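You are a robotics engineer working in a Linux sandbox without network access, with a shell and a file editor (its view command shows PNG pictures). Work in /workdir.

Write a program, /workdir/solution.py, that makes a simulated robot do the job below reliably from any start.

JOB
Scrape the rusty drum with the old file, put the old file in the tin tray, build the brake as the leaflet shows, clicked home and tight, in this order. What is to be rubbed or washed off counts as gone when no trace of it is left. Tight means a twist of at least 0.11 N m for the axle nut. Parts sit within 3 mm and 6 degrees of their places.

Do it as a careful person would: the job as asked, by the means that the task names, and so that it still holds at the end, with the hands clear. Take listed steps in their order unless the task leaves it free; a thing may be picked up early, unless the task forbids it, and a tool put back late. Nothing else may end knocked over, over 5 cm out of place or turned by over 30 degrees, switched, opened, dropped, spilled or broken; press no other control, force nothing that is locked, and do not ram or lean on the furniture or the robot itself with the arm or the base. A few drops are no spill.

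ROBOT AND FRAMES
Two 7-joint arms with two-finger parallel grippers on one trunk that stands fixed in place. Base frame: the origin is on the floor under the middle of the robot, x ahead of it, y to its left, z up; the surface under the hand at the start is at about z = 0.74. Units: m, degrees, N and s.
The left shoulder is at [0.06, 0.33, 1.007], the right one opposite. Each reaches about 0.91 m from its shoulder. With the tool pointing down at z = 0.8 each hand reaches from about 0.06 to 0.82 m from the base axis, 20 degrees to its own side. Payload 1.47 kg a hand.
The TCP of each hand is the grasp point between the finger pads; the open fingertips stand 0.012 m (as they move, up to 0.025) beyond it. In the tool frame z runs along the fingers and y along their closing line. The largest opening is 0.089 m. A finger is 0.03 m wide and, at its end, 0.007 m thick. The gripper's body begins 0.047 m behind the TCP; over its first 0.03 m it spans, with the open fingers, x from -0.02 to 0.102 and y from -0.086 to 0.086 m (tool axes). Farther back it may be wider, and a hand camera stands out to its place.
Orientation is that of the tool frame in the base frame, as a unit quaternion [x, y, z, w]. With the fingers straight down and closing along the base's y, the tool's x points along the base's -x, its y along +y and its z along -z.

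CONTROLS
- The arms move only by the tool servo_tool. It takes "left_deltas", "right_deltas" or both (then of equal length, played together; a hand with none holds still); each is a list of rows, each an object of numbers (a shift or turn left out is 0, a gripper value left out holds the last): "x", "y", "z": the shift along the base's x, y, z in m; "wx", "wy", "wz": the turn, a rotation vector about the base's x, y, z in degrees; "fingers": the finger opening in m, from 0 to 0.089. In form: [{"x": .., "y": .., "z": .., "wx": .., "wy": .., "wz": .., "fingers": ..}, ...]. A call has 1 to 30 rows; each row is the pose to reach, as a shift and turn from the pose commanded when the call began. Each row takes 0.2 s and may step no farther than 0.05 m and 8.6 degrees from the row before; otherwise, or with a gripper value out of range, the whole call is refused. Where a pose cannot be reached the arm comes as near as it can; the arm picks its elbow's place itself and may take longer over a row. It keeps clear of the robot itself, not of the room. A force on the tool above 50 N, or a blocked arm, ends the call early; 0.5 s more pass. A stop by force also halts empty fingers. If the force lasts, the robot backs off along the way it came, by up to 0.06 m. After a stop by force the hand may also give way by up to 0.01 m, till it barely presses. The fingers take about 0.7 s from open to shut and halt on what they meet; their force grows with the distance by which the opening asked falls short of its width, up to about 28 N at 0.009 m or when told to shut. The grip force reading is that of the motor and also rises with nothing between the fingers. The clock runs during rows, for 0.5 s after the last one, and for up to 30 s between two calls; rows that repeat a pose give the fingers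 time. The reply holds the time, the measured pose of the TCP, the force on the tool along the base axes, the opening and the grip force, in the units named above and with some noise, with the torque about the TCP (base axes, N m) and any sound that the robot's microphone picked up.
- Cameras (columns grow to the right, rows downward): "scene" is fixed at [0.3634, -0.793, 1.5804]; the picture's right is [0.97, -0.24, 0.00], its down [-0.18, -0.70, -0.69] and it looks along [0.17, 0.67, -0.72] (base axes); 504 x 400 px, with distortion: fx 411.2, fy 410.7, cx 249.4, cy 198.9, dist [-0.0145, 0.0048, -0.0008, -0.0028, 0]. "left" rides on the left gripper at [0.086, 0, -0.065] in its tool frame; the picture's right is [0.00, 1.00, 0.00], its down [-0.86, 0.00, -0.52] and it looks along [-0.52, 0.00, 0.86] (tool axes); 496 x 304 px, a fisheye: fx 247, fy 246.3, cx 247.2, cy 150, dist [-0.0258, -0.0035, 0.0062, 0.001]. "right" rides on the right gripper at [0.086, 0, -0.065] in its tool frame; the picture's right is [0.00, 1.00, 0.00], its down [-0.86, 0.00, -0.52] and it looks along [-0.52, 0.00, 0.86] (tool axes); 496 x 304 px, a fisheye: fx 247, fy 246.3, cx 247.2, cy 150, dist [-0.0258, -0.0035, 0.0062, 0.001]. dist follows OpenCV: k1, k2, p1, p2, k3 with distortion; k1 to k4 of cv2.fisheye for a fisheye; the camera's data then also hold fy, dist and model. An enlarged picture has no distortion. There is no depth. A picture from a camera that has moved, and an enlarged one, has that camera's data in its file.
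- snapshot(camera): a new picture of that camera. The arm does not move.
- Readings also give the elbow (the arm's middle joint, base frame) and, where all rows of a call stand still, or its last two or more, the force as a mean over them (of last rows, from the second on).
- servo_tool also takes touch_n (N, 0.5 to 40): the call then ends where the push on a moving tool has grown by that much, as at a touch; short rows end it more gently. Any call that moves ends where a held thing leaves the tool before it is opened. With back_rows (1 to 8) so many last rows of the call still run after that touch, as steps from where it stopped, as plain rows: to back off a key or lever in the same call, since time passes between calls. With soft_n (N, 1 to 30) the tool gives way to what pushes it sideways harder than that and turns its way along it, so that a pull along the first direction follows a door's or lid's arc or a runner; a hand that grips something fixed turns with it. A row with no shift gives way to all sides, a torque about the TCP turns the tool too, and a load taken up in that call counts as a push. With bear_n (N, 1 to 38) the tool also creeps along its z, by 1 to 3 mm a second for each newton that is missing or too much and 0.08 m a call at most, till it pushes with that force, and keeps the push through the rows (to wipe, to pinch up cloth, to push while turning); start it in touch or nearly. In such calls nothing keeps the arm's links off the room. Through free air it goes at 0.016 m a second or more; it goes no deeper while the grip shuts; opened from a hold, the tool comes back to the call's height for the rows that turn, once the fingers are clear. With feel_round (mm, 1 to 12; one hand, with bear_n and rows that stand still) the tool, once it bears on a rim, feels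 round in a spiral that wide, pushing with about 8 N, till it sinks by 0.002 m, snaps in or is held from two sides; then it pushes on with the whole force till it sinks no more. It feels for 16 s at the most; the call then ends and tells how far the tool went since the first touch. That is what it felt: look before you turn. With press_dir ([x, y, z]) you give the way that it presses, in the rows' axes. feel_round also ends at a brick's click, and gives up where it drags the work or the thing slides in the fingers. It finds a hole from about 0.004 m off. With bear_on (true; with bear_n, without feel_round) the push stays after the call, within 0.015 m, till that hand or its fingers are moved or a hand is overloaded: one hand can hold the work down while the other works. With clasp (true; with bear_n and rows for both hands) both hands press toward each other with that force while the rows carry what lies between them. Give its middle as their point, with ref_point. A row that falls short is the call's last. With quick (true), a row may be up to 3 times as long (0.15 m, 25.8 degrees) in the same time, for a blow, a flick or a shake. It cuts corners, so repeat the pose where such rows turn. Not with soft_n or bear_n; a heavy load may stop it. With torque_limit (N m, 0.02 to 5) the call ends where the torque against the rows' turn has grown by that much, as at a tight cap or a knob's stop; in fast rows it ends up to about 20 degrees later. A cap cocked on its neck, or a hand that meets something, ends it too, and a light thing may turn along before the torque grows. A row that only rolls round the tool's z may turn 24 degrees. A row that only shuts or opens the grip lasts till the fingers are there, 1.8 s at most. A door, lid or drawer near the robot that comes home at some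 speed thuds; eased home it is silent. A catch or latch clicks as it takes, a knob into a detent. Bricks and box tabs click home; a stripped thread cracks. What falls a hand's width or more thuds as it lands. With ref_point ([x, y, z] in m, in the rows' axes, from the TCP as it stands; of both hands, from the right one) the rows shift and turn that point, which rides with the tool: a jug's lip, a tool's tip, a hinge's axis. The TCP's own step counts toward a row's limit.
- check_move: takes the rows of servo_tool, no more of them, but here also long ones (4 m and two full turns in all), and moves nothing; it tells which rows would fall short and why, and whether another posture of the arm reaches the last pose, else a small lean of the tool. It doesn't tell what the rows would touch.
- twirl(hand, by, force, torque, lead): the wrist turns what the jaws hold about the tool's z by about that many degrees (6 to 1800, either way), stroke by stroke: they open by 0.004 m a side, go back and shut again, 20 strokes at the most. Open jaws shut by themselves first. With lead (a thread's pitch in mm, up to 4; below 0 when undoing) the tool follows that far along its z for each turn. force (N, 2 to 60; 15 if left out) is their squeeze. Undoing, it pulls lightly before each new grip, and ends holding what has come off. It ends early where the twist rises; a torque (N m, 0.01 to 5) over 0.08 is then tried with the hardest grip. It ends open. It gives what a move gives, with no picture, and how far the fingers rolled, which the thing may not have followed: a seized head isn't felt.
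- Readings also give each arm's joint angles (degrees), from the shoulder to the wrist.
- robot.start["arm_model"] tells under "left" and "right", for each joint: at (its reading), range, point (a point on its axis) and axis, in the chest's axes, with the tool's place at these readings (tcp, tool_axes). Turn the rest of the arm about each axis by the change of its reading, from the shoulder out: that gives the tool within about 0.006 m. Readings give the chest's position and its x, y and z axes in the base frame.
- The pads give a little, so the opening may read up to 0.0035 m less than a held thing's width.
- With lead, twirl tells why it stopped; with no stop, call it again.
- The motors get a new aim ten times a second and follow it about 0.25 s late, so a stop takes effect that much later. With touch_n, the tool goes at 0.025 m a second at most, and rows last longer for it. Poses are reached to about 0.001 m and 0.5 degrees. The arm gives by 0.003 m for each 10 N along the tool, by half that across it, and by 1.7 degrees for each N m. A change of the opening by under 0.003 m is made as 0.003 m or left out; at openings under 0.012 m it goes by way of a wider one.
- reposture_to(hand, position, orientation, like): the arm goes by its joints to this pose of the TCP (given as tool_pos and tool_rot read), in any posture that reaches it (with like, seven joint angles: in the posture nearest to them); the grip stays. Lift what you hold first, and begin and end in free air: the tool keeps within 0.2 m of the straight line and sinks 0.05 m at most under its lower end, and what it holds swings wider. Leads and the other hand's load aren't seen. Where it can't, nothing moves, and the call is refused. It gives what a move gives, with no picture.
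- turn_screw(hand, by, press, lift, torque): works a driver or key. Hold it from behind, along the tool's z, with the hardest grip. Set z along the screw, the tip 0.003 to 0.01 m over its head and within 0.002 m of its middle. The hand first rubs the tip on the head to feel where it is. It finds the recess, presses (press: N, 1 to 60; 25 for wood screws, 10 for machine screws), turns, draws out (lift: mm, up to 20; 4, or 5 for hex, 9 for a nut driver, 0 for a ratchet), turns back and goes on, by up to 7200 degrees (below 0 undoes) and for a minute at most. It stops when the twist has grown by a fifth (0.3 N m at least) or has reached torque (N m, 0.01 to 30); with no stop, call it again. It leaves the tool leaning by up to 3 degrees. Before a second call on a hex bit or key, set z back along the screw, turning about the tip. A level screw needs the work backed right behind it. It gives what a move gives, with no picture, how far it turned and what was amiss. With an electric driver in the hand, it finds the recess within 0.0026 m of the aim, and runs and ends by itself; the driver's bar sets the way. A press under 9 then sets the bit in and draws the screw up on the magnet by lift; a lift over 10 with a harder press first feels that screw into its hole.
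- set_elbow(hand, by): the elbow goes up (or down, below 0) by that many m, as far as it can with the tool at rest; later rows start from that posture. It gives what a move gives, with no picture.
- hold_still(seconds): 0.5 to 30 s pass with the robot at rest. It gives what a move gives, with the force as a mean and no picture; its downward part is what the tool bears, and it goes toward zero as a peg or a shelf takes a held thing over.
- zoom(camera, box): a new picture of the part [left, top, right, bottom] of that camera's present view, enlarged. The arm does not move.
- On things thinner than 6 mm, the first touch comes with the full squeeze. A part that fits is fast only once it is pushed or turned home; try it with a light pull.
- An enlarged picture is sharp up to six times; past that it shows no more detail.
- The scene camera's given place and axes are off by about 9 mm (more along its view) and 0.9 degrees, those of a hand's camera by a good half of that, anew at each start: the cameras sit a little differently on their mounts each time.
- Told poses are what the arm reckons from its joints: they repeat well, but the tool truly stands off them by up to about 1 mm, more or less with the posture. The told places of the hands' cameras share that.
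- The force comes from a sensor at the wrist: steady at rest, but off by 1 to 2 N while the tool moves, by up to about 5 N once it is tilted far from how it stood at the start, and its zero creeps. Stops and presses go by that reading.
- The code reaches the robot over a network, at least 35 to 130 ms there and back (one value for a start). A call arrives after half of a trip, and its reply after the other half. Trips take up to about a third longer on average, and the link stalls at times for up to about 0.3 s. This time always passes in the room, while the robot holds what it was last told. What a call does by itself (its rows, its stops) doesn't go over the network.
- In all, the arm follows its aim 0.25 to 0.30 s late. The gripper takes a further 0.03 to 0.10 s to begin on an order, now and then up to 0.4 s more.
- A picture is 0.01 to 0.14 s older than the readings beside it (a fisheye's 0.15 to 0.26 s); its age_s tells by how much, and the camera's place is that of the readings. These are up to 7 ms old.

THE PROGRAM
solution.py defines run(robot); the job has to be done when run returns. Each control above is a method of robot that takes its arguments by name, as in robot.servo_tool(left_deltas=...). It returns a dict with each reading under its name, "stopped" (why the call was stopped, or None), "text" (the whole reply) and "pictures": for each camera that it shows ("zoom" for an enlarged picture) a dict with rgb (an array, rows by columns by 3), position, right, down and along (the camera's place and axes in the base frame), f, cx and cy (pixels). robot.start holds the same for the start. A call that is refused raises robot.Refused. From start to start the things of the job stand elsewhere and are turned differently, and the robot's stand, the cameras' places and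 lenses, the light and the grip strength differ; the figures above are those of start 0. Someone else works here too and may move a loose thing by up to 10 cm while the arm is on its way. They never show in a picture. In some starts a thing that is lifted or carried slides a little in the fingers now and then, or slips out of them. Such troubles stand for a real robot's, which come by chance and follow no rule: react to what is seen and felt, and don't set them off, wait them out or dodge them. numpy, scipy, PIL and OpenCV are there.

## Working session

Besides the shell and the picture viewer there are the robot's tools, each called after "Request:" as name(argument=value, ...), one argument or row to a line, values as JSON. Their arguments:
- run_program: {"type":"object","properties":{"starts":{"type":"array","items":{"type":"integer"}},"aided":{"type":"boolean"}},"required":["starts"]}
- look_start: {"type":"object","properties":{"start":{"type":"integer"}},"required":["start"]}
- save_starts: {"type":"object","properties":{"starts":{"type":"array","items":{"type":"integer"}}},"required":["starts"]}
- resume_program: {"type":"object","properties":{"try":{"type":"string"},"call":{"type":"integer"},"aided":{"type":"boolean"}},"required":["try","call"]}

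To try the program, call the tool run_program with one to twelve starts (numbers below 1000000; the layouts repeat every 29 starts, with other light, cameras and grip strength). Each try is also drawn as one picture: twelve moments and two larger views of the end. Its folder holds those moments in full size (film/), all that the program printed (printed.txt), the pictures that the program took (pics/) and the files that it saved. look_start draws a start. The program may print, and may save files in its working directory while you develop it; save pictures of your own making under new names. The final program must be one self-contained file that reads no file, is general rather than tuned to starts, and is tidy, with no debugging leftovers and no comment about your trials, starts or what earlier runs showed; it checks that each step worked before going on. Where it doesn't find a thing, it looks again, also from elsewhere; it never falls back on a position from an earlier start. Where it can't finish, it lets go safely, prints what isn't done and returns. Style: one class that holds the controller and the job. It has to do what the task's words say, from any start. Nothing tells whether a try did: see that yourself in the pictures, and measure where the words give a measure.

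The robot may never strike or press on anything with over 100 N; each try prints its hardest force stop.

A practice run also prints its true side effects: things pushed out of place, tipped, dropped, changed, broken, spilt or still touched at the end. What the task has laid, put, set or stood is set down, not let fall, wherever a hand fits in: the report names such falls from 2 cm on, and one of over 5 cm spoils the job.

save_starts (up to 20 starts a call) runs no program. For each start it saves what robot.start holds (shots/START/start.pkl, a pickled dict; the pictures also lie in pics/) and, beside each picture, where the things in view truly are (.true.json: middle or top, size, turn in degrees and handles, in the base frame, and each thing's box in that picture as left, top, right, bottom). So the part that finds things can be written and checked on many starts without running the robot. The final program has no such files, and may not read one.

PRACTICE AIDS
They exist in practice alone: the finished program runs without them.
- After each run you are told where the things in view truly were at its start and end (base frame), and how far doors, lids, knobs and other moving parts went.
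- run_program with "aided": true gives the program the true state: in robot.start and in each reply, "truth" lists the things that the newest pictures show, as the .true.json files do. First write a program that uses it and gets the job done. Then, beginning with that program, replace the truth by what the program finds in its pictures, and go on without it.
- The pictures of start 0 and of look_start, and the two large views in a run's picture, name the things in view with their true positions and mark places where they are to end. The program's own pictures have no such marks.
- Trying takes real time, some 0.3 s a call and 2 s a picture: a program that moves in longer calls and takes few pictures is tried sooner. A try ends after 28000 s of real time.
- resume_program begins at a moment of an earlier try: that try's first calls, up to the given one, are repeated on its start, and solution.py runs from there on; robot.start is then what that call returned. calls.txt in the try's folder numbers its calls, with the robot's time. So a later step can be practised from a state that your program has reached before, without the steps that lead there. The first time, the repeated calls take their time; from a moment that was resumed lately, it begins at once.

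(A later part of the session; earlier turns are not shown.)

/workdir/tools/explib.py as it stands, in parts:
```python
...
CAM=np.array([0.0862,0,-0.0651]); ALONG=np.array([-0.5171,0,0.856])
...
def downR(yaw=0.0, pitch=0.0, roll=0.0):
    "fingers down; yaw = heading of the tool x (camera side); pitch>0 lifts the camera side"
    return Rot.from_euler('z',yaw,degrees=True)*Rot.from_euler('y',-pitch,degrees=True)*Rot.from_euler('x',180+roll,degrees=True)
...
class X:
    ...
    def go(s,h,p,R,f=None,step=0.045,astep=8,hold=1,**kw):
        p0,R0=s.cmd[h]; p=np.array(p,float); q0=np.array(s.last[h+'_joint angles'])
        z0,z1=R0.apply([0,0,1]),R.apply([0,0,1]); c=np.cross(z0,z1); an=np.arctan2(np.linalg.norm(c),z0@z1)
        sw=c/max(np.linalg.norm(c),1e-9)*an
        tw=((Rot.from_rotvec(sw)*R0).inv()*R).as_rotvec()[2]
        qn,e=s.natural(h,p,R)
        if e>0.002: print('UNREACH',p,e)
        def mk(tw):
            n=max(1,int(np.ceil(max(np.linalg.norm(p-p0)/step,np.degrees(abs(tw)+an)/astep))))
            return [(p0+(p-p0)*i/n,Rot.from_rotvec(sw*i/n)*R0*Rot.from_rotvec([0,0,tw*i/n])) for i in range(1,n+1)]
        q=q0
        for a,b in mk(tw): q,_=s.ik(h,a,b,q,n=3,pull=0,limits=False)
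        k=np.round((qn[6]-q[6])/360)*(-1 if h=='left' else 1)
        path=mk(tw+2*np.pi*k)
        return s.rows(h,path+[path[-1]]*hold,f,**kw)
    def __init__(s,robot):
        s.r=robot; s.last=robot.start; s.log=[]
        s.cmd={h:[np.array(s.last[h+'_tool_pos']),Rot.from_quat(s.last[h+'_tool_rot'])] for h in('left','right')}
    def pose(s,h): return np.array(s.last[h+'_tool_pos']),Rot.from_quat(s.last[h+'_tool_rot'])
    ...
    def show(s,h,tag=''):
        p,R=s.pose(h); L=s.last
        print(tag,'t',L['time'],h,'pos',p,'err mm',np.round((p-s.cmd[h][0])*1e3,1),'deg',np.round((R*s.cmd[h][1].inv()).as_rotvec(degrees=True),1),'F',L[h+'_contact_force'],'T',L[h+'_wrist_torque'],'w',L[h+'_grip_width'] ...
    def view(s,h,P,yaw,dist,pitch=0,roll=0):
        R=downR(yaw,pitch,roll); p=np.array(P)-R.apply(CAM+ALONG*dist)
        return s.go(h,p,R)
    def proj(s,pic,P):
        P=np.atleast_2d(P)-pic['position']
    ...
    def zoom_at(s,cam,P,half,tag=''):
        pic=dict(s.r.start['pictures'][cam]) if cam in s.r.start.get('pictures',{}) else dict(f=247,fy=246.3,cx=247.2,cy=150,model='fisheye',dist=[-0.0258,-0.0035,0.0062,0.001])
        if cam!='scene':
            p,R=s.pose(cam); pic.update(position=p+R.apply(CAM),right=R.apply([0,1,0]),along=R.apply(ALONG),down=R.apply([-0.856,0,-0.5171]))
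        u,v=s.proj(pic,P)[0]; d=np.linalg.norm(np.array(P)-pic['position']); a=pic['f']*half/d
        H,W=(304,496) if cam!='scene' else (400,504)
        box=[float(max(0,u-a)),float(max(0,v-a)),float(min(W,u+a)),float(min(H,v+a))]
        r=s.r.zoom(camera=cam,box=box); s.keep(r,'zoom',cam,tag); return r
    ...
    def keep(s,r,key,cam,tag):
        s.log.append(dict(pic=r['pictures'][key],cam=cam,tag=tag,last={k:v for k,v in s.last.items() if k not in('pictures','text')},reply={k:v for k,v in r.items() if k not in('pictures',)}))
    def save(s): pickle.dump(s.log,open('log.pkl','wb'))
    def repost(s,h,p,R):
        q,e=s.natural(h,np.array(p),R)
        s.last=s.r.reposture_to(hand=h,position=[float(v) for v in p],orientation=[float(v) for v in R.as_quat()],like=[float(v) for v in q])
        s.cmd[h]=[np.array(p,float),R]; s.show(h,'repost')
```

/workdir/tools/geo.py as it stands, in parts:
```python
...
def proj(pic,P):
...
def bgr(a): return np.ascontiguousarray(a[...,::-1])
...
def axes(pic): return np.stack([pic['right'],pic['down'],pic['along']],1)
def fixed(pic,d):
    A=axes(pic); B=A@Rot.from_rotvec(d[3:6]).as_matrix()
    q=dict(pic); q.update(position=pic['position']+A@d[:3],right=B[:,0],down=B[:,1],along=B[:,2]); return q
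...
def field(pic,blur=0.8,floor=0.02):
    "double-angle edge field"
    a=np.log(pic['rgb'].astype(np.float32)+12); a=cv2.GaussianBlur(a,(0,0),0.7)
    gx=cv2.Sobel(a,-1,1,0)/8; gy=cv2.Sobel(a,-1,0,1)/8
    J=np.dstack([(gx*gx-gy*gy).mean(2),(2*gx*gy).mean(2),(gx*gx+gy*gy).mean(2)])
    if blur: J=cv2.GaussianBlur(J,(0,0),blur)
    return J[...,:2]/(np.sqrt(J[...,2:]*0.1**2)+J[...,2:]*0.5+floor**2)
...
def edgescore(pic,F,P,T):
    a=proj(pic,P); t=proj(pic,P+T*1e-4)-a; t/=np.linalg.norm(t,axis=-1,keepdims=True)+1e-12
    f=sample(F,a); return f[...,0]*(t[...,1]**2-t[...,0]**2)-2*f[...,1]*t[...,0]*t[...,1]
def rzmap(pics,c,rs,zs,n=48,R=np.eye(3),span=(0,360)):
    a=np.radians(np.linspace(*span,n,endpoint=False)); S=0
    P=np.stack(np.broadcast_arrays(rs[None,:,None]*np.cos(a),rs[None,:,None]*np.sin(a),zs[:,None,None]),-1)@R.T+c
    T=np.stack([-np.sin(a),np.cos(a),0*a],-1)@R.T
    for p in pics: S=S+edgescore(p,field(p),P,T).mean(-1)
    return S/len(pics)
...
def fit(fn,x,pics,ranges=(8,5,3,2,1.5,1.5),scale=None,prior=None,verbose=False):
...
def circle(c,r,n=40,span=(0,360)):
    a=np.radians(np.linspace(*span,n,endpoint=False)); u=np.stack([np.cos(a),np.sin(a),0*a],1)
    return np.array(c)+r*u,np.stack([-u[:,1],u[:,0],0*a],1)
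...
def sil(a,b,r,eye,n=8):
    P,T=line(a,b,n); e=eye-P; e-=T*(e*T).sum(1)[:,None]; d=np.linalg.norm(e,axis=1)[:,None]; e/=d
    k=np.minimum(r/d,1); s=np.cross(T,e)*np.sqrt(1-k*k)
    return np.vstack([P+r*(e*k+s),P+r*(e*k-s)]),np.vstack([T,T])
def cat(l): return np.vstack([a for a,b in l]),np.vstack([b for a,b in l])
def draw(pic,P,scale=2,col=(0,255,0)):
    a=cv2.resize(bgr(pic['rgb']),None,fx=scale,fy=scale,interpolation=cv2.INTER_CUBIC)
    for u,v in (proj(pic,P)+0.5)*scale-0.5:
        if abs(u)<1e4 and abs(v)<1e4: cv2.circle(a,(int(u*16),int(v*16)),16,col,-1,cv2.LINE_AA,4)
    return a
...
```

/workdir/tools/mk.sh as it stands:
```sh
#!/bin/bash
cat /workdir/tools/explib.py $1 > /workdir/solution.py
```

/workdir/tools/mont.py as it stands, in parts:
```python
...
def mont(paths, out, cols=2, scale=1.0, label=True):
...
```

```bash
cd /workdir; python3 - <<'EOF'
s=open('tools/explib.py').read()
s=s.replace("if e>0.002: print('UNREACH',p,e)","if e>0.002 and not kw.pop('force',0):\n            print('UNREACH',p,e); return None\n        kw.pop('force',0)")
s=s.replace("s.log.append(dict(pic=","s.log.append(dict(cmd={h:(c[0].copy(),c[1].as_quat()) for h,c in s.cmd.items()},pic=")
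s=s.replace("        return s.go(h,p,R)\n","        return s.go(h,p,R,hold=3)\n")
open('tools/explib.py','w').write(s)
EOF
cat > e1.py <<'EOF'
def run(robot):
    x=X(robot)
    x.repost('right',[0.35,-0.40,1.05],downR(90))
    x.repost('left',[0.35,0.35,1.05],downR(-90))
    T=np.array([0.614,-0.061,0.82])
    for h,az in(('left',-35),('right',26)):
        A=Rot.from_euler('z',az,degrees=True)
        for lean,side,tw,d,off in [(35,0,-120,.28,0),(35,0,-60,.22,1),(35,0,0,.30,0),(35,0,60,.22,-1),(35,0,120,.28,0),(15,25,120,.24,0),(15,25,0,.24,0),(15,-25,0,.24,0),(15,-25,-120,.24,0),(10,0,-90,.22,1),(10,0,0,.22,0),(10,0,90,.22,-1),(10,0,160,.22,0)]:
            R=A*Rot.from_euler('x',side,degrees=True)*Rot.from_euler('y',-lean,degrees=True)*downR(tw)
            p=T-R.apply(CAM+ALONG*d+[0,0.04*off,0])
            if x.go(h,p,R,hold=3) is None: continue
            r=x.zoom_at(h,T,0.11,'cal'); x.zoom_at(h,T+[0,0,0.03],0.05,'cal2')
            x.show(h); r=robot.hold_still(seconds=0.5); print('   ',r[h+'_tool_pos'],r[h+'_tool_rot'],x.last[h+'_tool_rot'])
        x.go(h,[0.35,0.40 if h=='left' else -0.4,1.05],downR(0)); x.show(h,'before')
        x.last=robot.set_elbow(hand=h,by=0.3); x.show(h,'elbow'); print(x.last['text'][-300:])
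    x.save()
EOF
tools/mk.sh e1.py
```

```text
(no output)
```

Request:
run_program(
  starts=[0],
  aided=true,
)

```text
start 0: the program ran to its end; ended at 135 s after 111 calls; force stops 0; side effects: none; picture: runs/009_start0/film.png
truly, at the start (base frame, m): old file middle [0.381, 0.027, 0.752], turned 93.0 degrees; rusty drum middle [0.646, -0.298, 0.776], turned -160.0 degrees; tray top [0.452, -0.317, 0.744], turned -91.0 degrees; new brake shoe middle [0.519, 0.121, 0.755], turned 91.0 degrees; hold-down spring middle [0.382, 0.384, 0.747], turned 152.0 degrees; wheel bearing middle [0.719, 0.141, 0.746], turned -75.0 degrees; new brake shoe middle [0.864, 0.411, 0.755], turned -9.0 degrees; wheel bearing middle [0.748, 0.273, 0.758], turned 2.0 degrees; bearing spacer middle [0.554, 0.305, 0.772], turned 59.0 degrees; wheel cylinder middle [0.383, 0.226, 0.751], turned -105.0 degrees; return spring middle [0.625, 0.371, 0.757], turned 177.0 degrees; spring retainer middle [0.818, 0.184, 0.744], turned 71.0 degrees; return spring middle [0.607, 0.473, 0.751], turned 124.0 degrees; axle nut middle [0.701, 0.071, 0.746], turned 26.0 degrees; grease cap middle [0.541, 0.197, 0.764], turned 92.0 degrees; tin tray middle [0.452, -0.317, 0.75], turned -91.0 degrees
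truly, at the end (base frame, m): old file middle [0.381, 0.027, 0.752], turned 93.0 degrees; rusty drum middle [0.646, -0.298, 0.776], turned -160.0 degrees; tray top [0.452, -0.317, 0.744], turned -91.0 degrees; new brake shoe middle [0.519, 0.121, 0.755], turned 91.0 degrees; hold-down spring middle [0.382, 0.384, 0.747], turned 152.0 degrees; wheel bearing middle [0.719, 0.141, 0.746], turned -75.0 degrees; new brake shoe middle [0.864, 0.411, 0.755], turned -9.0 degrees; wheel bearing middle [0.748, 0.273, 0.758], turned 2.0 degrees; bearing spacer middle [0.554, 0.305, 0.772], turned 59.0 degrees; wheel cylinder middle [0.383, 0.226, 0.751], turned -105.0 degrees; return spring middle [0.625, 0.371, 0.757], turned 177.0 degrees; spring retainer middle [0.818, 0.184, 0.744], turned 71.0 degrees; return spring middle [0.607, 0.473, 0.751], turned 124.0 degrees; axle nut middle [0.701, 0.071, 0.746], turned 26.0 degrees; grease cap middle [0.541, 0.197, 0.764], turned 92.0 degrees; tin tray middle [0.452, -0.317, 0.75], turned -91.0 degrees
 {}
    [0.6417, -0.1163, 0.9519] [0.949, 0.192, 0.076, -0.239] [0.949, 0.192, 0.076, -0.239]
 t 103.7 right pos [ 0.5872 -0.0058  0.9517] err mm [-0.1 -0.1 -0. ] deg [ 0.2  0.2 -0. ] F [0.1, 0.3, 0.0] T [-0.04, 0.0, -0.02] w 0.0888 0.0 q [17.2, 25.5, 28.2, 93.4, -45.0, 63.1, 33.9] {}
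    [0.5871, -0.0058, 0.9517] [0.937, 0.245, 0.171, 0.178] [0.937, 0.245, 0.171, 0.178]
 t 109.1 right pos [ 0.5538 -0.0622  0.9525] err mm [ 0.1 -0.1  0.2] deg [ 0.1  0.  -0.2] F [0.0, 0.5, 0.0] T [-0.07, -0.01, -0.03] w 0.0888 0.0 q [23.5, 11.9, 14.8, 110.2, -38.1, 53.9, 150.3] {}
    [0.5537, -0.0622, 0.9525] [-0.68, 0.69, -0.242, 0.059] [-0.68, 0.69, -0.242, 0.059]
 t 112.8 right pos [ 0.6426 -0.0782  0.9482] err mm [ 0.3 -0.3 -0.1] deg [0.1 0.1 0.1] F [0.4, -0.2, -0.1] T [0.03, 0.06, 0.01] w 0.0888 0.2 q [4.6, 27.2, 23.3, 88.8, -12.2, 56.4, 94.5] {}
    [0.6426, -0.0782, 0.9483] [0.845, -0.528, 0.045, -0.074] [0.845, -0.527, 0.045, -0.074]
 t 117.6 right pos [ 0.6187 -0.0587  0.9468] err mm [-0.5 -0.2  0.7] deg [-0.1 -0.   0.1] F [-0.1, -0.2, -0.4] T [0.03, -0.02, 0.0] w 0.0888 0.1 q [-5.9, 27.8, 39.2, 92.6, -21.3, 56.5, 12.9] {}
    [0.6187, -0.0588, 0.9468] [0.97, 0.225, 0.085, -0.019] [0.97, 0.225, 0.085, -0.019]
 t 122.4 right pos [ 0.6179 -0.0282  0.9487] err mm [-0.2  0.1  0.4] deg [-0.  -0.1 -0. ] F [-0.1, -0.3, -0.2] T [0.05, -0.03, 0.0] w 0.0888 0.1 q [-11.5, 36.5, 53.8, 87.5, -34.4, 62.2, -67.8] {}
    [0.6179, -0.0283, 0.9487] [0.528, 0.845, 0.074, 0.047] [0.528, 0.845, 0.074, 0.047]
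 t 126.6 right pos [ 0.5676 -0.073   0.9367] err mm [-0.1  0.1 -0.2] deg [ 0.  -0.1 -0.1] F [-0.2, 0.2, -0.2] T [-0.01, -0.04, -0.01] w 0.0888 0.1 q [-34.5, 34.5, 73.6, 105.9, -41.0, 58.6, -132.4] {}
    [0.5677, -0.0731, 0.9368] [-0.051, 0.995, 0.034, 0.081] [-0.051, 0.995, 0.034, 0.081]
before t 133.6 right pos [ 0.3501 -0.4003  1.0502] err mm [ 0.1 -0.3  0.2] deg [-0.1  0.1 -0. ] F [0.1, 0.2, -0.2] T [-0.03, 0.01, -0.01] w 0.0888 0.1 q [-146.2, 44.7, 147.5, 133.6, -22.3, 86.7, 10.9] {}
elbow t 134.9 right pos [ 0.3502 -0.4002  1.0494] err mm [ 0.2 -0.2 -0.6] deg [-0.1  0.2  0.1] F [-0.1, 0.0, 0.0] T [0.01, -0.01, 0.0] w 0.0888 0.1 q [-174.2, 36.9, 165.9, 134.7, -8.6, 81.6, -4.3] {}
ght_gripper_force: 0.1
right_joint angles: [-174.2, 36.9, 165.9, 134.7, -8.6, 81.6, -4.3]
right_elbow: [-0.0729, -0.3561, 1.2719]
right hand out of reach, approached as far as the arm can: row 1
chest position: [-0.0003, 0.0003, 1.0069]
chest axes: [[1.0, 0.0, 0.0], [0.0, 1.0, 0.0], [0.0, 0.0, 1.0]]
```

```bash
cd /workdir; cat > m2.py <<'EOF'
import sys; sys.path.insert(0,'/workdir/tools')
from geo import *; from mont import mont
log=pickle.load(open('runs/009_start0/log.pkl','rb'))
CAM=np.array([0.0862,0,-0.0651]); ALONG=np.array([-0.5171,0,0.856]); ALONG/=np.linalg.norm(ALONG)
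def via(e,src):
    p=dict(e['pic']); h=e['cam']
    if src=='cam': return p
    t,q=e['cmd'][h] if src=='cmd' else (np.array(e['last'][h+'_tool_pos']),e['last'][h+'_tool_rot'])
    R=Rot.from_quat(q); p.update(position=t+R.apply(CAM),right=R.apply([0,1,0]),along=R.apply(ALONG),down=R.apply(np.cross(ALONG,[0,1,0]))); return p
names='rin zrim rout rcol zcol rsp zsh rtop ztop pin anx any rpin ranc'.split()
g0=np.array([99,7.5,101.5,16,12.8,8.5,77,5,94.8,69,-54.5,40,2,3])*1e-3
def model(g,eye):
    rin,zrim,rout,rcol,zcol,rsp,zsh,rtop,ztop,pin,anx,any_,rpin,ranc=g
    L=[circle([0,0,zrim],rin,60),circle([0,0,zrim],rout,60),circle([0,0,zcol],rcol,30),circle([0,0,ztop],rtop,20),sil([0,0,.02],[0,0,.07],rsp,eye)]
    for s in(1,-1): L+=[sil([0,s*pin,.003],[0,s*pin,.03],rpin,eye),sil([anx,s*any_,.003],[anx,s*any_,.02],ranc,eye)]
    return cat(L)
res={}
for h,d in(('left',np.r_[0.3e-3,-2.7e-3,-3.5e-3,np.radians([-0.7,-0.22,0.5])]),('right',np.r_[0.85e-3,4.2e-3,0.7e-3,np.radians([-0.22,0.42,-0.38])])):
  for src in('cam','tool','cmd'):
    E=[e for e in log if e['cam']==h]; pics=[via(e,src) for e in E]
    def fn(x,i):
        p=fixed(pics[i],x[:6]); R=Rot.from_rotvec(x[9:12]).as_matrix(); P,T=model(x[12:],R.T@(p['position']-x[6:9]))
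        return p,P@R.T+x[6:9],T@R.T,1
    x=np.r_[d,0.614,-0.061,0.80,0,0,0,g0]
    pr=np.r_[[.004]*3,[.01]*3,[.01]*3,.02,.02,.05,[.002]*len(g0)]; pr[13]=1e-6
    x=fit(fn,x,pics,(8,5,4,3,2,2,1.5),prior=pr,verbose=True)
    print(h,src,'mm',x[:3]*1e3,'deg',np.degrees(x[3:6]),'pos',x[6:9],np.degrees(x[9:12])); print('   ',dict(zip(names,np.round(x[12:]*1e3,2).tolist())))
    res[h,src]=x
    if src=='cam' and h=='left': mont([draw(fn(x,i)[0],fn(x,i)[1]) for i in(2,3,8,9)],'view/a.png',2,0.8)
pickle.dump(res,open('cal0.pkl','wb'))
EOF
time python3 m2.py
```

```text
fit: n 4402 med px 0.32744653380831173
left cam mm [-0.2949 -2.6    -2.6076] deg [-0.6374 -0.1104  0.3478] pos [ 0.6147 -0.0611  0.8002] [-0.1166 -0.3063  0.2453]
    {'rin': 99.13, 'zrim': 7.5, 'rout': 99.13, 'rcol': 15.99, 'zcol': 13.02, 'rsp': 8.42, 'zsh': 77.0, 'rtop': 4.95, 'ztop': 95.13, 'pin': 68.83, 'anx': -54.92, 'any': 39.97, 'rpin': 1.94, 'ranc': 2.91}
fit: n 4321 med px 0.3458163049728849
left tool mm [ 0.0092 -3.4783 -1.9769] deg [-0.7075 -0.1916  0.4498] pos [ 0.6142 -0.0608  0.7995] [-0.1374 -0.1449  0.0845]
    {'rin': 99.03, 'zrim': 7.5, 'rout': 99.03, 'rcol': 16.01, 'zcol': 12.64, 'rsp': 8.44, 'zsh': 77.0, 'rtop': 4.97, 'ztop': 94.6, 'pin': 68.76, 'anx': -54.78, 'any': 39.83, 'rpin': 1.95, 'ranc': 2.89}
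fit: n 3871 med px 0.37067055598290793
left cmd mm [-0.8716 -3.6483 -3.9964] deg [-0.7937  0.0387  0.2938] pos [ 0.6138 -0.0608  0.7995] [-0.1441 -0.0615  0.2595]
    {'rin': 99.84, 'zrim': 7.5, 'rout': 99.84, 'rcol': 16.1, 'zcol': 13.07, 'rsp': 8.47, 'zsh': 77.0, 'rtop': 5.03, 'ztop': 95.23, 'pin': 69.25, 'anx': -55.21, 'any': 40.06, 'rpin': 1.97, 'ranc': 2.88}
fit: n 4426 med px 0.20105368715505423
right cam mm [2.5808 4.1095 3.5814] deg [-0.1905 -0.0175  0.2435] pos [ 0.6139 -0.0591  0.7998] [ 0.0676 -0.0939 -0.0936]
    {'rin': 99.31, 'zrim': 7.5, 'rout': 99.31, 'rcol': 15.96, 'zcol': 12.65, 'rsp': 8.47, 'zsh': 77.0, 'rtop': 4.96, 'ztop': 94.67, 'pin': 68.91, 'anx': -55.0, 'any': 39.94, 'rpin': 1.98, 'ranc': 2.98}
fit: n 4451 med px 0.21630997384827486
right tool mm [2.7734 3.5546 4.6543] deg [-0.2188 -0.0695  0.349 ] pos [ 0.6132 -0.0602  0.7993] [ 0.0534  0.0385 -0.191 ]
    {'rin': 99.0, 'zrim': 7.5, 'rout': 99.0, 'rcol': 15.94, 'zcol': 12.53, 'rsp': 8.43, 'zsh': 77.0, 'rtop': 4.95, 'ztop': 94.18, 'pin': 68.76, 'anx': -54.77, 'any': 39.86, 'rpin': 1.97, 'ranc': 2.96}
fit: n 3938 med px 0.3199433313121759
right cmd mm [2.3474 4.4546 4.3876] deg [-0.0056  0.0511  0.1123] pos [ 0.6131 -0.0603  0.7992] [-0.0247  0.0175  0.0581]
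    {'rin': 99.0, 'zrim': 7.5, 'rout': 99.0, 'rcol': 15.94, 'zcol': 12.94, 'rsp': 8.55, 'zsh': 77.0, 'rtop': 4.92, 'ztop': 94.86, 'pin': 68.78, 'anx': -54.72, 'any': 39.79, 'rpin': 1.96, 'ranc': 2.96}
real	0m15.625s
user	0m19.484s
sys	0m0.158s
```

View /workdir/view/a.png

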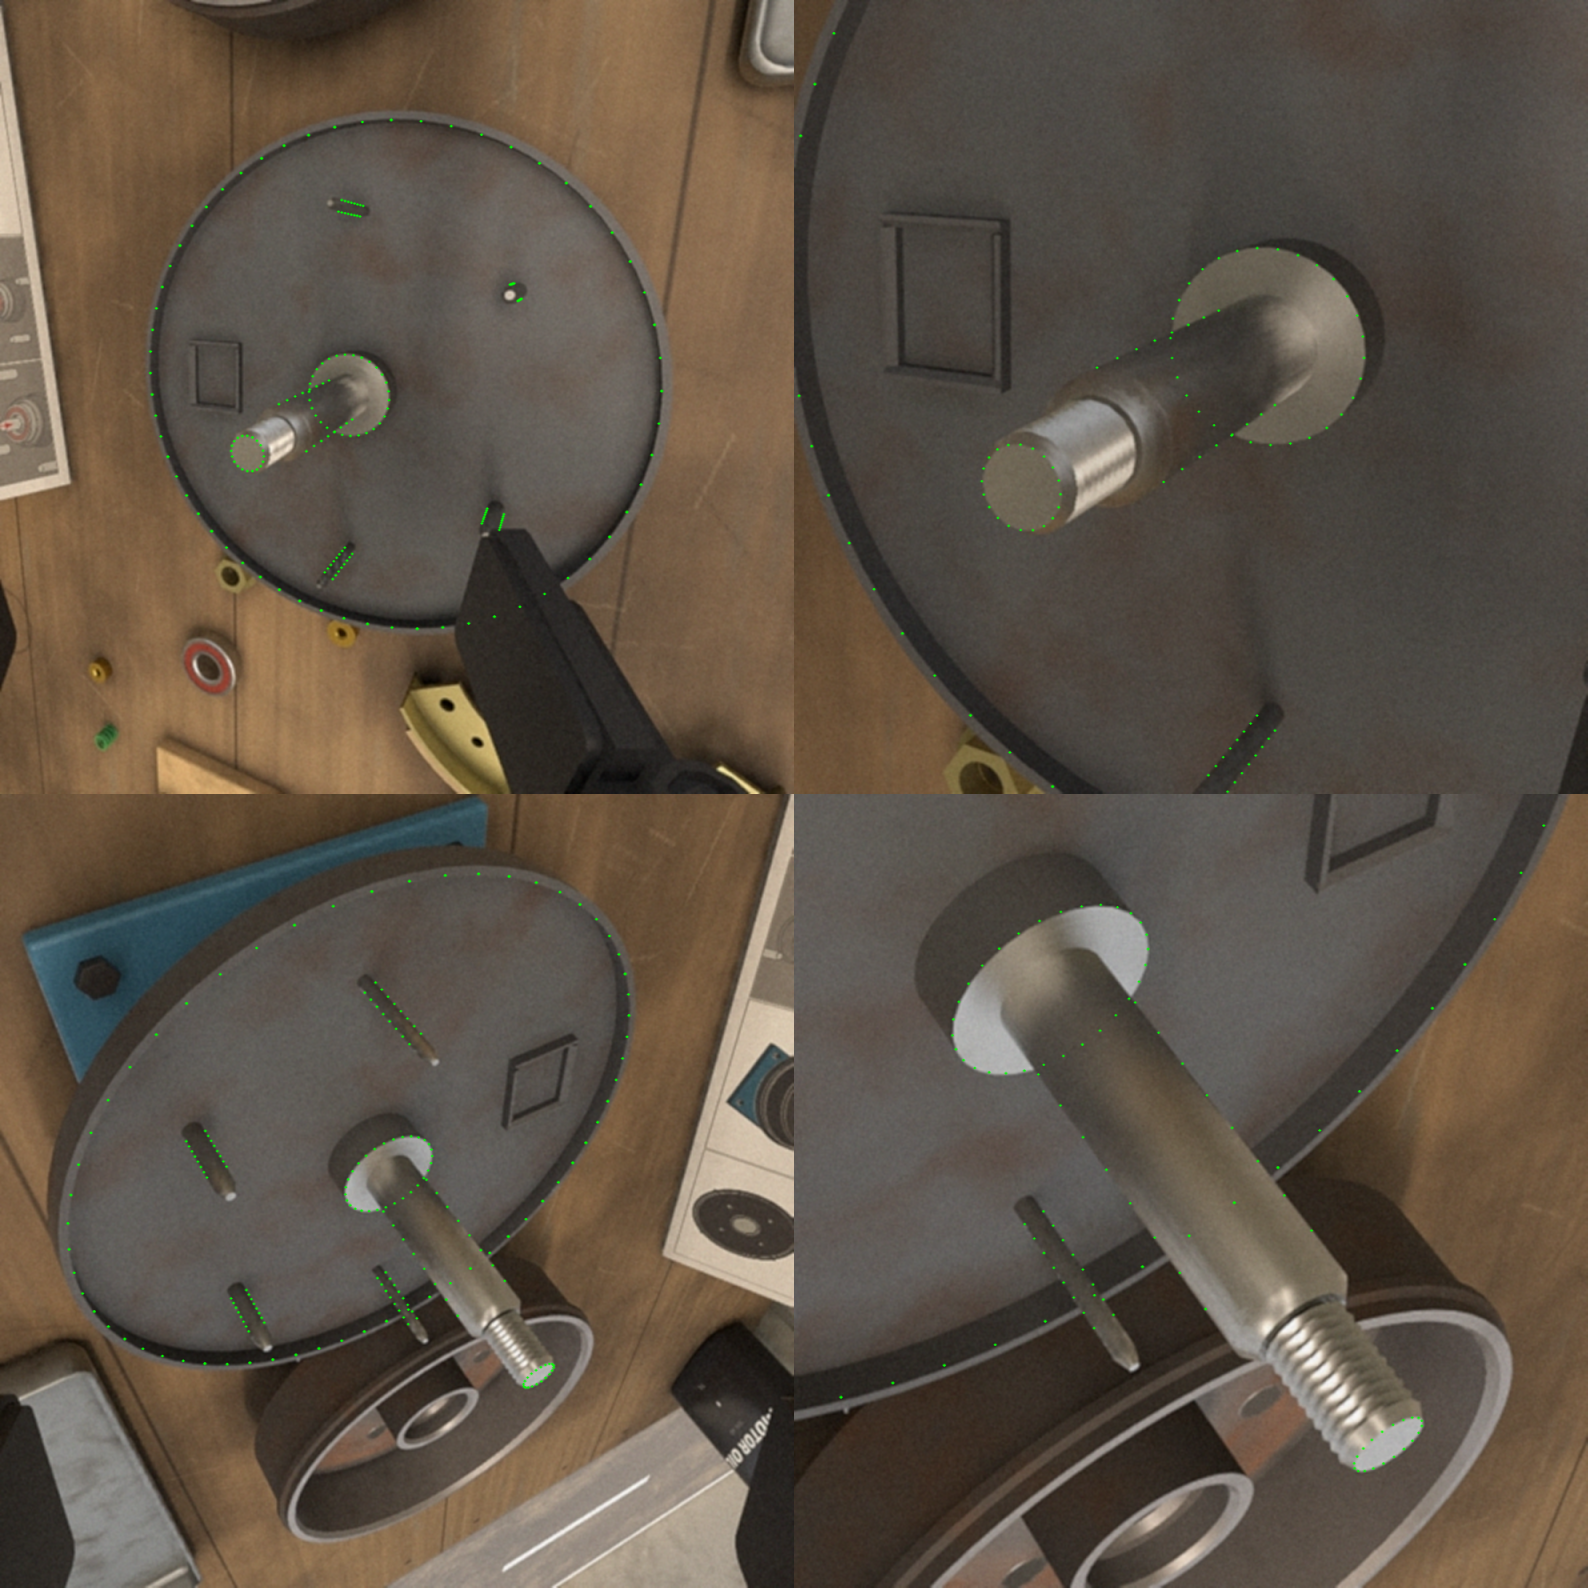

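```bash
cd /workdir; cat > m3.py <<'EOF'
exec(open('m2.py').read().split("res={}")[0])
res=pickle.load(open('cal0.pkl','rb'))
def model(eye):
    L=[circle([0,0,.008],.099,80),circle([0,0,.013],.016,30),circle([0,0,.095],.005,24),sil([0,0,.02],[0,0,.07],.00845,eye)]
    for s in(1,-1): L+=[sil([0,s*.069,.003],[0,s*.069,.03],.002,eye),sil([-.055,s*.04,.003],[-.055,s*.04,.02],.003,eye)]
    return cat(L)
from scipy.optimize import least_squares
for h in('left','right'):
    E=[e for e in log if e['cam']==h]; x0=res[h,'cam']; c=np.array([0.614,-0.0605,0.799]); V=[]
    for k in range(0,len(E),2):
        pics=[fixed(e['pic'],x0[:6]) for e in E[k:k+2]]
        def fn(x,i):
            p=fixed(pics[i],x); P,T=model(p['position']-c); return p,P+c,T,1
        x=fit(fn,np.zeros(6),pics,(6,4,3,2,2,1.5)); V.append(fn(x,0)[0])
    for src in('cam','tool','cmd'):
        S=[via(e,src) for e in E[::2]]
        def f(x):
            R=Rot.from_rotvec(x[9:]).as_matrix(); o=[]
            for v,s in zip(V,S):
                p=fixed(s,x[:6]); A=R@axes(v); pos=R@(v['position']-c)+c+x[6:9]
                k=np.array([0,0,0.15])
                o.append(np.r_[(pos+A@k-p['position']-axes(p)@k)*1e3,Rot.from_matrix(A@axes(p).T).as_rotvec(degrees=True)*3])
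            return np.ravel(o)
        r=least_squares(f,np.zeros(12),x_scale=1e-3,loss='soft_l1',f_scale=0.5); e=r.fun.reshape(-1,6)*[1,1,1,1/3,1/3,1/3]
        print(h,src,'mm',r.x[:3]*1e3,'deg',np.degrees(r.x[3:6]),'plate',r.x[6:9]*1e3,np.degrees(r.x[9:]),'rms',np.sqrt((e**2).mean(0)))
        if src=='cam': print(np.round(e,2).T)
    D=[]
    for e in E[::2]:
        a,b=via(e,'cam'),via(e,'tool'); k=np.array([0,0.0,0]); R=Rot.from_quat(e['last'][h+'_tool_rot']).as_matrix()
        D.append(np.r_[(a['position']-b['position'])*1e3,Rot.from_matrix(axes(a)@axes(b).T).as_rotvec(degrees=True)])
    print('cam - tool (base axes)\n',np.round(D,2).T)
EOF
time python3 m3.py
```

```text
left cam mm [ 0.3255 -3.0881 -2.259 ] deg [-0.731  -0.2418  0.5423] plate [ 0.647  -0.616   0.6905] [-0.1008 -0.2537  0.0396] rms [0.1908 0.3599 1.0083 0.2749 0.1217 0.0755]
[[ 0.    0.03 -0.09 -0.21  0.41 -0.2   0.21 -0.02 -0.09  0.01  0.32 -0.24 -0.03]
 [ 0.44  0.03  0.05  0.67 -0.92  0.11 -0.01  0.02 -0.26 -0.31 -0.11  0.07  0.04]
 [-0.65 -0.   -0.36  0.09  3.46 -0.3  -0.08  0.23 -0.46 -0.12  0.43  0.29  0.13]
 [ 0.    0.03 -0.01 -0.04  0.98 -0.03 -0.01 -0.03  0.01 -0.01 -0.05 -0.08 -0.05]
 [-0.01  0.04  0.06  0.02  0.42  0.01  0.05 -0.04 -0.01 -0.01  0.   -0.04 -0.07]
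 [-0.07  0.07  0.08  0.07  0.04  0.02  0.08 -0.01 -0.19 -0.02 -0.01 -0.02 -0.08]]
left tool mm [ 0.2965 -3.4065 -2.1321] deg [-0.7279 -0.2666  0.554 ] plate [-0.0265 -0.3335  0.306 ] [-0.1297 -0.194   0.0164] rms [0.2074 0.4411 1.0058 0.2839 0.1201 0.1155]
left cmd mm [ 0.1507 -3.4843 -1.9183] deg [-0.7765 -0.2044  0.4453] plate [-0.1396 -0.3683  0.1979] [-0.1542 -0.1359  0.0867] rms [0.2589 0.3912 1.0074 0.3123 0.1576 0.1325]
cam - tool (base axes)
 [[ 0.37  0.65  0.91  0.9   0.27  0.31  0.77  0.72  0.15 -0.02  0.63  0.54  0.49]
 [-0.6  -0.68 -0.25 -0.34 -0.65 -0.24 -0.5  -0.73 -0.57 -0.47 -0.58 -0.16 -0.46]
 [ 0.17 -0.24  0.16  0.03  0.18  0.35  0.23  0.52  0.37  0.36  0.02 -0.17  0.02]
 [ 0.05  0.    0.07  0.06  0.07  0.08  0.06  0.07  0.04 -0.03  0.06 -0.03  0.04]
 [-0.07 -0.14 -0.08 -0.09 -0.08 -0.12 -0.01 -0.07 -0.11 -0.06 -0.04 -0.07 -0.05]
 [-0.05  0.06  0.1  -0.02  0.05  0.04  0.09  0.06 -0.02 -0.04  0.03 -0.06 -0.06]]
right cam mm [2.4177 4.2781 3.9581] deg [-0.1599  0.0152  0.2219] plate [-0.0776  1.3927  0.5203] [ 0.0559 -0.1265 -0.0628] rms [0.1614 0.1431 0.2081 0.0368 0.0412 0.1009]
[[ 0.2   0.01  0.01 -0.05 -0.14  0.09  0.09  0.1  -0.01 -0.48  0.05 -0.08  0.11]
 [ 0.05 -0.03  0.02  0.08  0.38 -0.03 -0.12  0.08 -0.12  0.14 -0.06 -0.21 -0.11]
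 [ 0.2  -0.16 -0.16  0.07 -0.22 -0.33  0.35  0.23 -0.19  0.21  0.14  0.06 -0.18]
 [-0.01 -0.03 -0.02 -0.   -0.   -0.05 -0.05  0.08  0.06  0.02  0.01  0.04  0.  ]
 [ 0.02  0.06  0.02  0.03  0.06  0.05 -0.06  0.02  0.04 -0.02 -0.04 -0.05 -0.03]
 [ 0.01 -0.02  0.01 -0.06 -0.16  0.18 -0.06  0.02  0.04 -0.08  0.05 -0.05  0.23]]
right tool mm [2.4517 3.8299 4.4495] deg [-0.1499  0.0125  0.2284] plate [-0.7585  0.3019 -0.2661] [ 0.0213 -0.0455 -0.0852] rms [0.1159 0.1454 0.2178 0.0438 0.0412 0.1108]
right cmd mm [2.3891 3.8383 4.3431] deg [-0.1549  0.0355  0.182 ] plate [-0.7333  0.2495 -0.2553] [-0.0443 -0.0622 -0.0405] rms [0.2294 0.1427 0.4059 0.1082 0.1074 0.123 ]
cam - tool (base axes)
 [[ 0.31  0.81  0.73  0.5   0.79  0.21  0.56  0.57  0.64  0.9   0.67  0.53  0.29]
 [ 0.8   0.85  1.2   0.84  1.11  1.41  1.65  0.75  0.8   0.86  1.11  1.23  0.91]
 [-0.04  0.08 -0.05  0.52  0.09  0.1   0.15  0.11  0.43 -0.05  0.02  0.21  0.09]
 [ 0.07  0.1   0.05  0.05  0.07  0.09 -0.02 -0.04 -0.03 -0.    0.04  0.11  0.04]
 [-0.07 -0.14 -0.05 -0.05 -0.1  -0.16 -0.06 -0.08 -0.1  -0.12 -0.1  -0.06 -0.08]
 [-0.06  0.11  0.05  0.08 -0.03  0.    0.01  0.01  0.01 -0.04 -0.05  0.05  0.02]]
real	0m3.026s
user	0m2.790s
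sys	0m0.149s
```

```bash
cd /workdir; cat >> tools/geo.py <<'EOF'
CAM=np.array([0.0862,0,-0.0651]); ALONG=np.array([-0.5171,0,0.856]); ALONG/=np.linalg.norm(ALONG)
CAL0={'left':np.r_[np.array([0.3,-3.4,-2.1])*1e-3,np.radians([-0.73,-0.27,0.55])],'right':np.r_[np.array([2.45,3.83,4.45])*1e-3,np.radians([-0.15,0.01,0.23])]}
def good(e):
    p=dict(e['pic']); h=e['cam']; t,R=np.array(e['last'][h+'_tool_pos']),Rot.from_quat(e['last'][h+'_tool_rot'])
    p.update(position=t+R.apply(CAM),right=R.apply([0,1,0]),along=R.apply(ALONG),down=R.apply(np.cross(ALONG,[0,1,0]))); return fixed(p,CAL0[h])
def centre(pics,c,rings,span=0.003):
    F=[field(p) for p in pics]; best=None
    for sp in (span,span/4):
        g=np.linspace(-sp,sp,11); D=np.stack(np.meshgrid(g,g,g),-1).reshape(-1,1,3)
        P,T=cat([circle([0,0,z],r,24) for r,z in rings])
        S=sum(edgescore(p,f,P+c+D,T).mean(-1) for p,f in zip(pics,F)); c=c+D[np.argmax(S),0]
    return c
def plane(pic,o,ex,ey,hx,hy,res,grid=0.005):
    "rectified picture of a plane, with ticks"
    o,ex,ey=map(np.array,(o,ex,ey)); xs=np.arange(-hx,hx,res); ys=np.arange(hy,-hy,-res)
    uv=proj(pic,o+xs[None,:,None]*ex+ys[:,None,None]*ey).astype(np.float32)
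    a=bgr(cv2.remap(pic['rgb'],uv[...,0],uv[...,1],cv2.INTER_CUBIC)); a=(255*(a/255.)**0.7).astype(np.uint8)
    for i in range(-int(hx/grid),int(hx/grid)+1):
        for j in range(-int(hy/grid),int(hy/grid)+1):
            cv2.circle(a,(int(round((i*grid+hx)/res)),int(round((hy-j*grid)/res))),2 if i==0 or j==0 else 1,(0,0,255) if i==0 or j==0 else (255,255,0),-1)
    return a
def peaks(S,rs,zs,k=12):
    m=(S==cv2.dilate(S,np.ones((5,5)))); i,j=np.nonzero(m); o=np.argsort(-S[i,j])[:k]
    return ' '.join('(r%.1f z%.1f %.2f)'%(rs[b]*1e3,zs[a]*1e3,S[a,b]) for a,b in zip(i[o],j[o]))
EOF
cat > m4.py <<'EOF'
import sys; sys.path.insert(0,'/workdir/tools')
from geo import *; from mont import mont
log=pickle.load(open('runs/007_start0/log.pkl','rb')); l8=pickle.load(open('runs/008_start0/log.pkl','rb')); l9=pickle.load(open('runs/009_start0/log.pkl','rb'))
G=lambda t,l=log:[good(e) for e in l if e['tag']==t]
for t,c,rings,R,Z in [('bear',[0.719,0.141,0.74],[(0.0172,0.012),(0.012,0.012)],0.022,0.016),('spacer',[0.554,0.305,0.752],[(0.012,0.04)],0.014,0.044),('ret',[0.633,0.089,0.74],[(0.008,0.008)],0.01,0.012),('nut',[0.701,0.071,0.74],[(0.0063,0.012)],0.015,0.015),('hd',[0.382,0.384,0.74],[(0.0045,0.013)],0.009,0.016)]:
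    p=G(t); c=centre(p,np.array(c),rings); rs=np.arange(0.001,R,0.0001); zs=np.arange(-0.002,Z,0.0002)
    print(t,c,peaks(rzmap(p,c,rs,zs),rs,zs,7))
p=G('drum')+G('floor',l8)+[good(l8[4]),good(l8[6])]; c=centre(p[:3],np.array([0.646,-0.298,0.74]),[(0.096,0.073),(0.024,0.06)]); rs=np.arange(0.005,0.1,0.0002); zs=np.arange(0.0,0.08,0.0004)
print('drum',c,peaks(rzmap(p,c,rs,zs),rs,zs,22))
p=G('shoe'); c=centre(p,np.array([0.519,0.121-0.061,0.74]),[(0.06,0.0165),(0.085,0.03)],0.006); print(c)
rs=np.arange(0.05,0.095,0.0002); zs=np.arange(0.0,0.035,0.0003); print('shoe',peaks(rzmap(p,c,rs,zs,span=(45,135)),rs,zs,10))
pl=[good(e) for e in l9 if e['cam']=='right']; c0=np.array([0.6132,-0.0602,0.7987])
rs=np.arange(0.003,0.11,0.0002); zs=np.arange(-0.01,0.10,0.0004); print('plate',peaks(rzmap(pl[::2]+pl[1:8:2],c0,rs,zs),rs,zs,12))
ims=[plane(pl[i],c0+[0.065,0,0.003],[1,0,0],[0,1,0],0.025,0.025,0.0001) for i in (3,7,21)]
a=np.radians(-105); ex=np.array([np.cos(a),np.sin(a),0]); ey=np.array([-ex[1],ex[0],0])
ims+=[plane(q,[0.383,0.226,0.751],ex,ey,0.033,0.025,0.0001) for q in G('cyl')]
ims+=[plane(G('rs1')[1],[0.625,0.371,0.757],[-np.cos(.052),np.sin(.052),0],[-np.sin(.052),-np.cos(.052),0],0.06,0.02,0.00018)]
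mont(ims,'view/a.png',3)
EOF
python3 m4.py
```

```text
bear [0.7198 0.1402 0.741 ] (r16.7 z14.2 0.99) (r11.8 z14.0 0.96) (r8.6 z13.0 0.91) (r18.8 z14.0 0.67) (r8.8 z9.4 0.65) (r8.7 z3.2 0.59) (r8.6 z3.8 0.59)
spacer [0.5549 0.3053 0.7521] (r8.8 z39.0 0.68) (r11.9 z40.0 0.54) (r9.7 z40.2 0.46) (r10.6 z41.8 0.37) (r11.9 z0.4 0.36) (r10.1 z37.4 0.32) (r11.0 z38.6 0.26)
ret [0.6342 0.0895 0.7406] (r2.5 z6.8 0.96) (r8.0 z8.0 0.86) (r3.5 z8.0 0.77) (r2.5 z1.4 0.65) (r8.3 z1.2 0.45) (r8.4 z-2.0 0.39) (r3.7 z-2.0 0.27)
nut [0.702  0.0717 0.7406] (r6.2 z12.2 0.94) (r6.6 z-0.4 0.67) (r6.5 z0.2 0.67) (r6.4 z4.2 0.64) (r12.8 z2.6 0.54) (r9.9 z13.8 0.21) (r3.9 z-0.4 0.17)
hd [0.3827 0.384  0.7408] (r4.4 z13.0 0.46) (r3.8 z11.8 0.45) (r2.0 z9.2 0.34) (r2.8 z10.4 0.34) (r5.8 z12.8 0.33) (r5.0 z13.8 0.32) (r6.1 z7.4 0.31)
drum [ 0.6478 -0.2998  0.7362] (r13.0 z56.4 0.39) (r13.2 z52.4 0.38) (r12.8 z59.6 0.34) (r15.0 z27.2 0.33) (r24.0 z61.6 0.32) (r13.8 z44.8 0.32) (r15.4 z21.2 0.31) (r21.8 z62.8 0.31) (r14.0 z41.6 0.31) (r16.4 z5.2 0.31) (r20.2 z62.4 0.31) (r25.6 z34.8 0.31) (r16.0 z10.4 0.31) (r12.8 z25.2 0.29) (r96.4 z70.0 0.29) (r14.4 z36.4 0.29) (r27.8 z36.8 0.29) (r95.0 z75.2 0.29) (r97.4 z68.0 0.28) (r12.0 z69.2 0.28) (r11.8 z72.8 0.27) (r25.8 z49.6 0.26)
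[0.522  0.0603 0.7394]
shoe (r59.6 z15.6 0.85) (r91.4 z29.4 0.62) (r90.0 z25.2 0.61) (r90.2 z31.5 0.59) (r91.6 z22.8 0.59) (r87.4 z27.9 0.57) (r85.8 z29.7 0.54) (r90.8 z27.3 0.54) (r91.6 z0.0 0.48) (r94.6 z5.4 0.46)
plate (r16.0 z13.2 0.75) (r99.0 z8.0 0.72) (r5.0 z94.8 0.64) (r99.4 z0.8 0.56) (r6.0 z93.2 0.45) (r6.2 z77.2 0.45) (r16.0 z1.2 0.35) (r91.2 z12.0 0.23) (r8.4 z30.4 0.22) (r8.4 z12.8 0.21) (r8.4 z71.2 0.18) (r8.2 z74.8 0.18)
```

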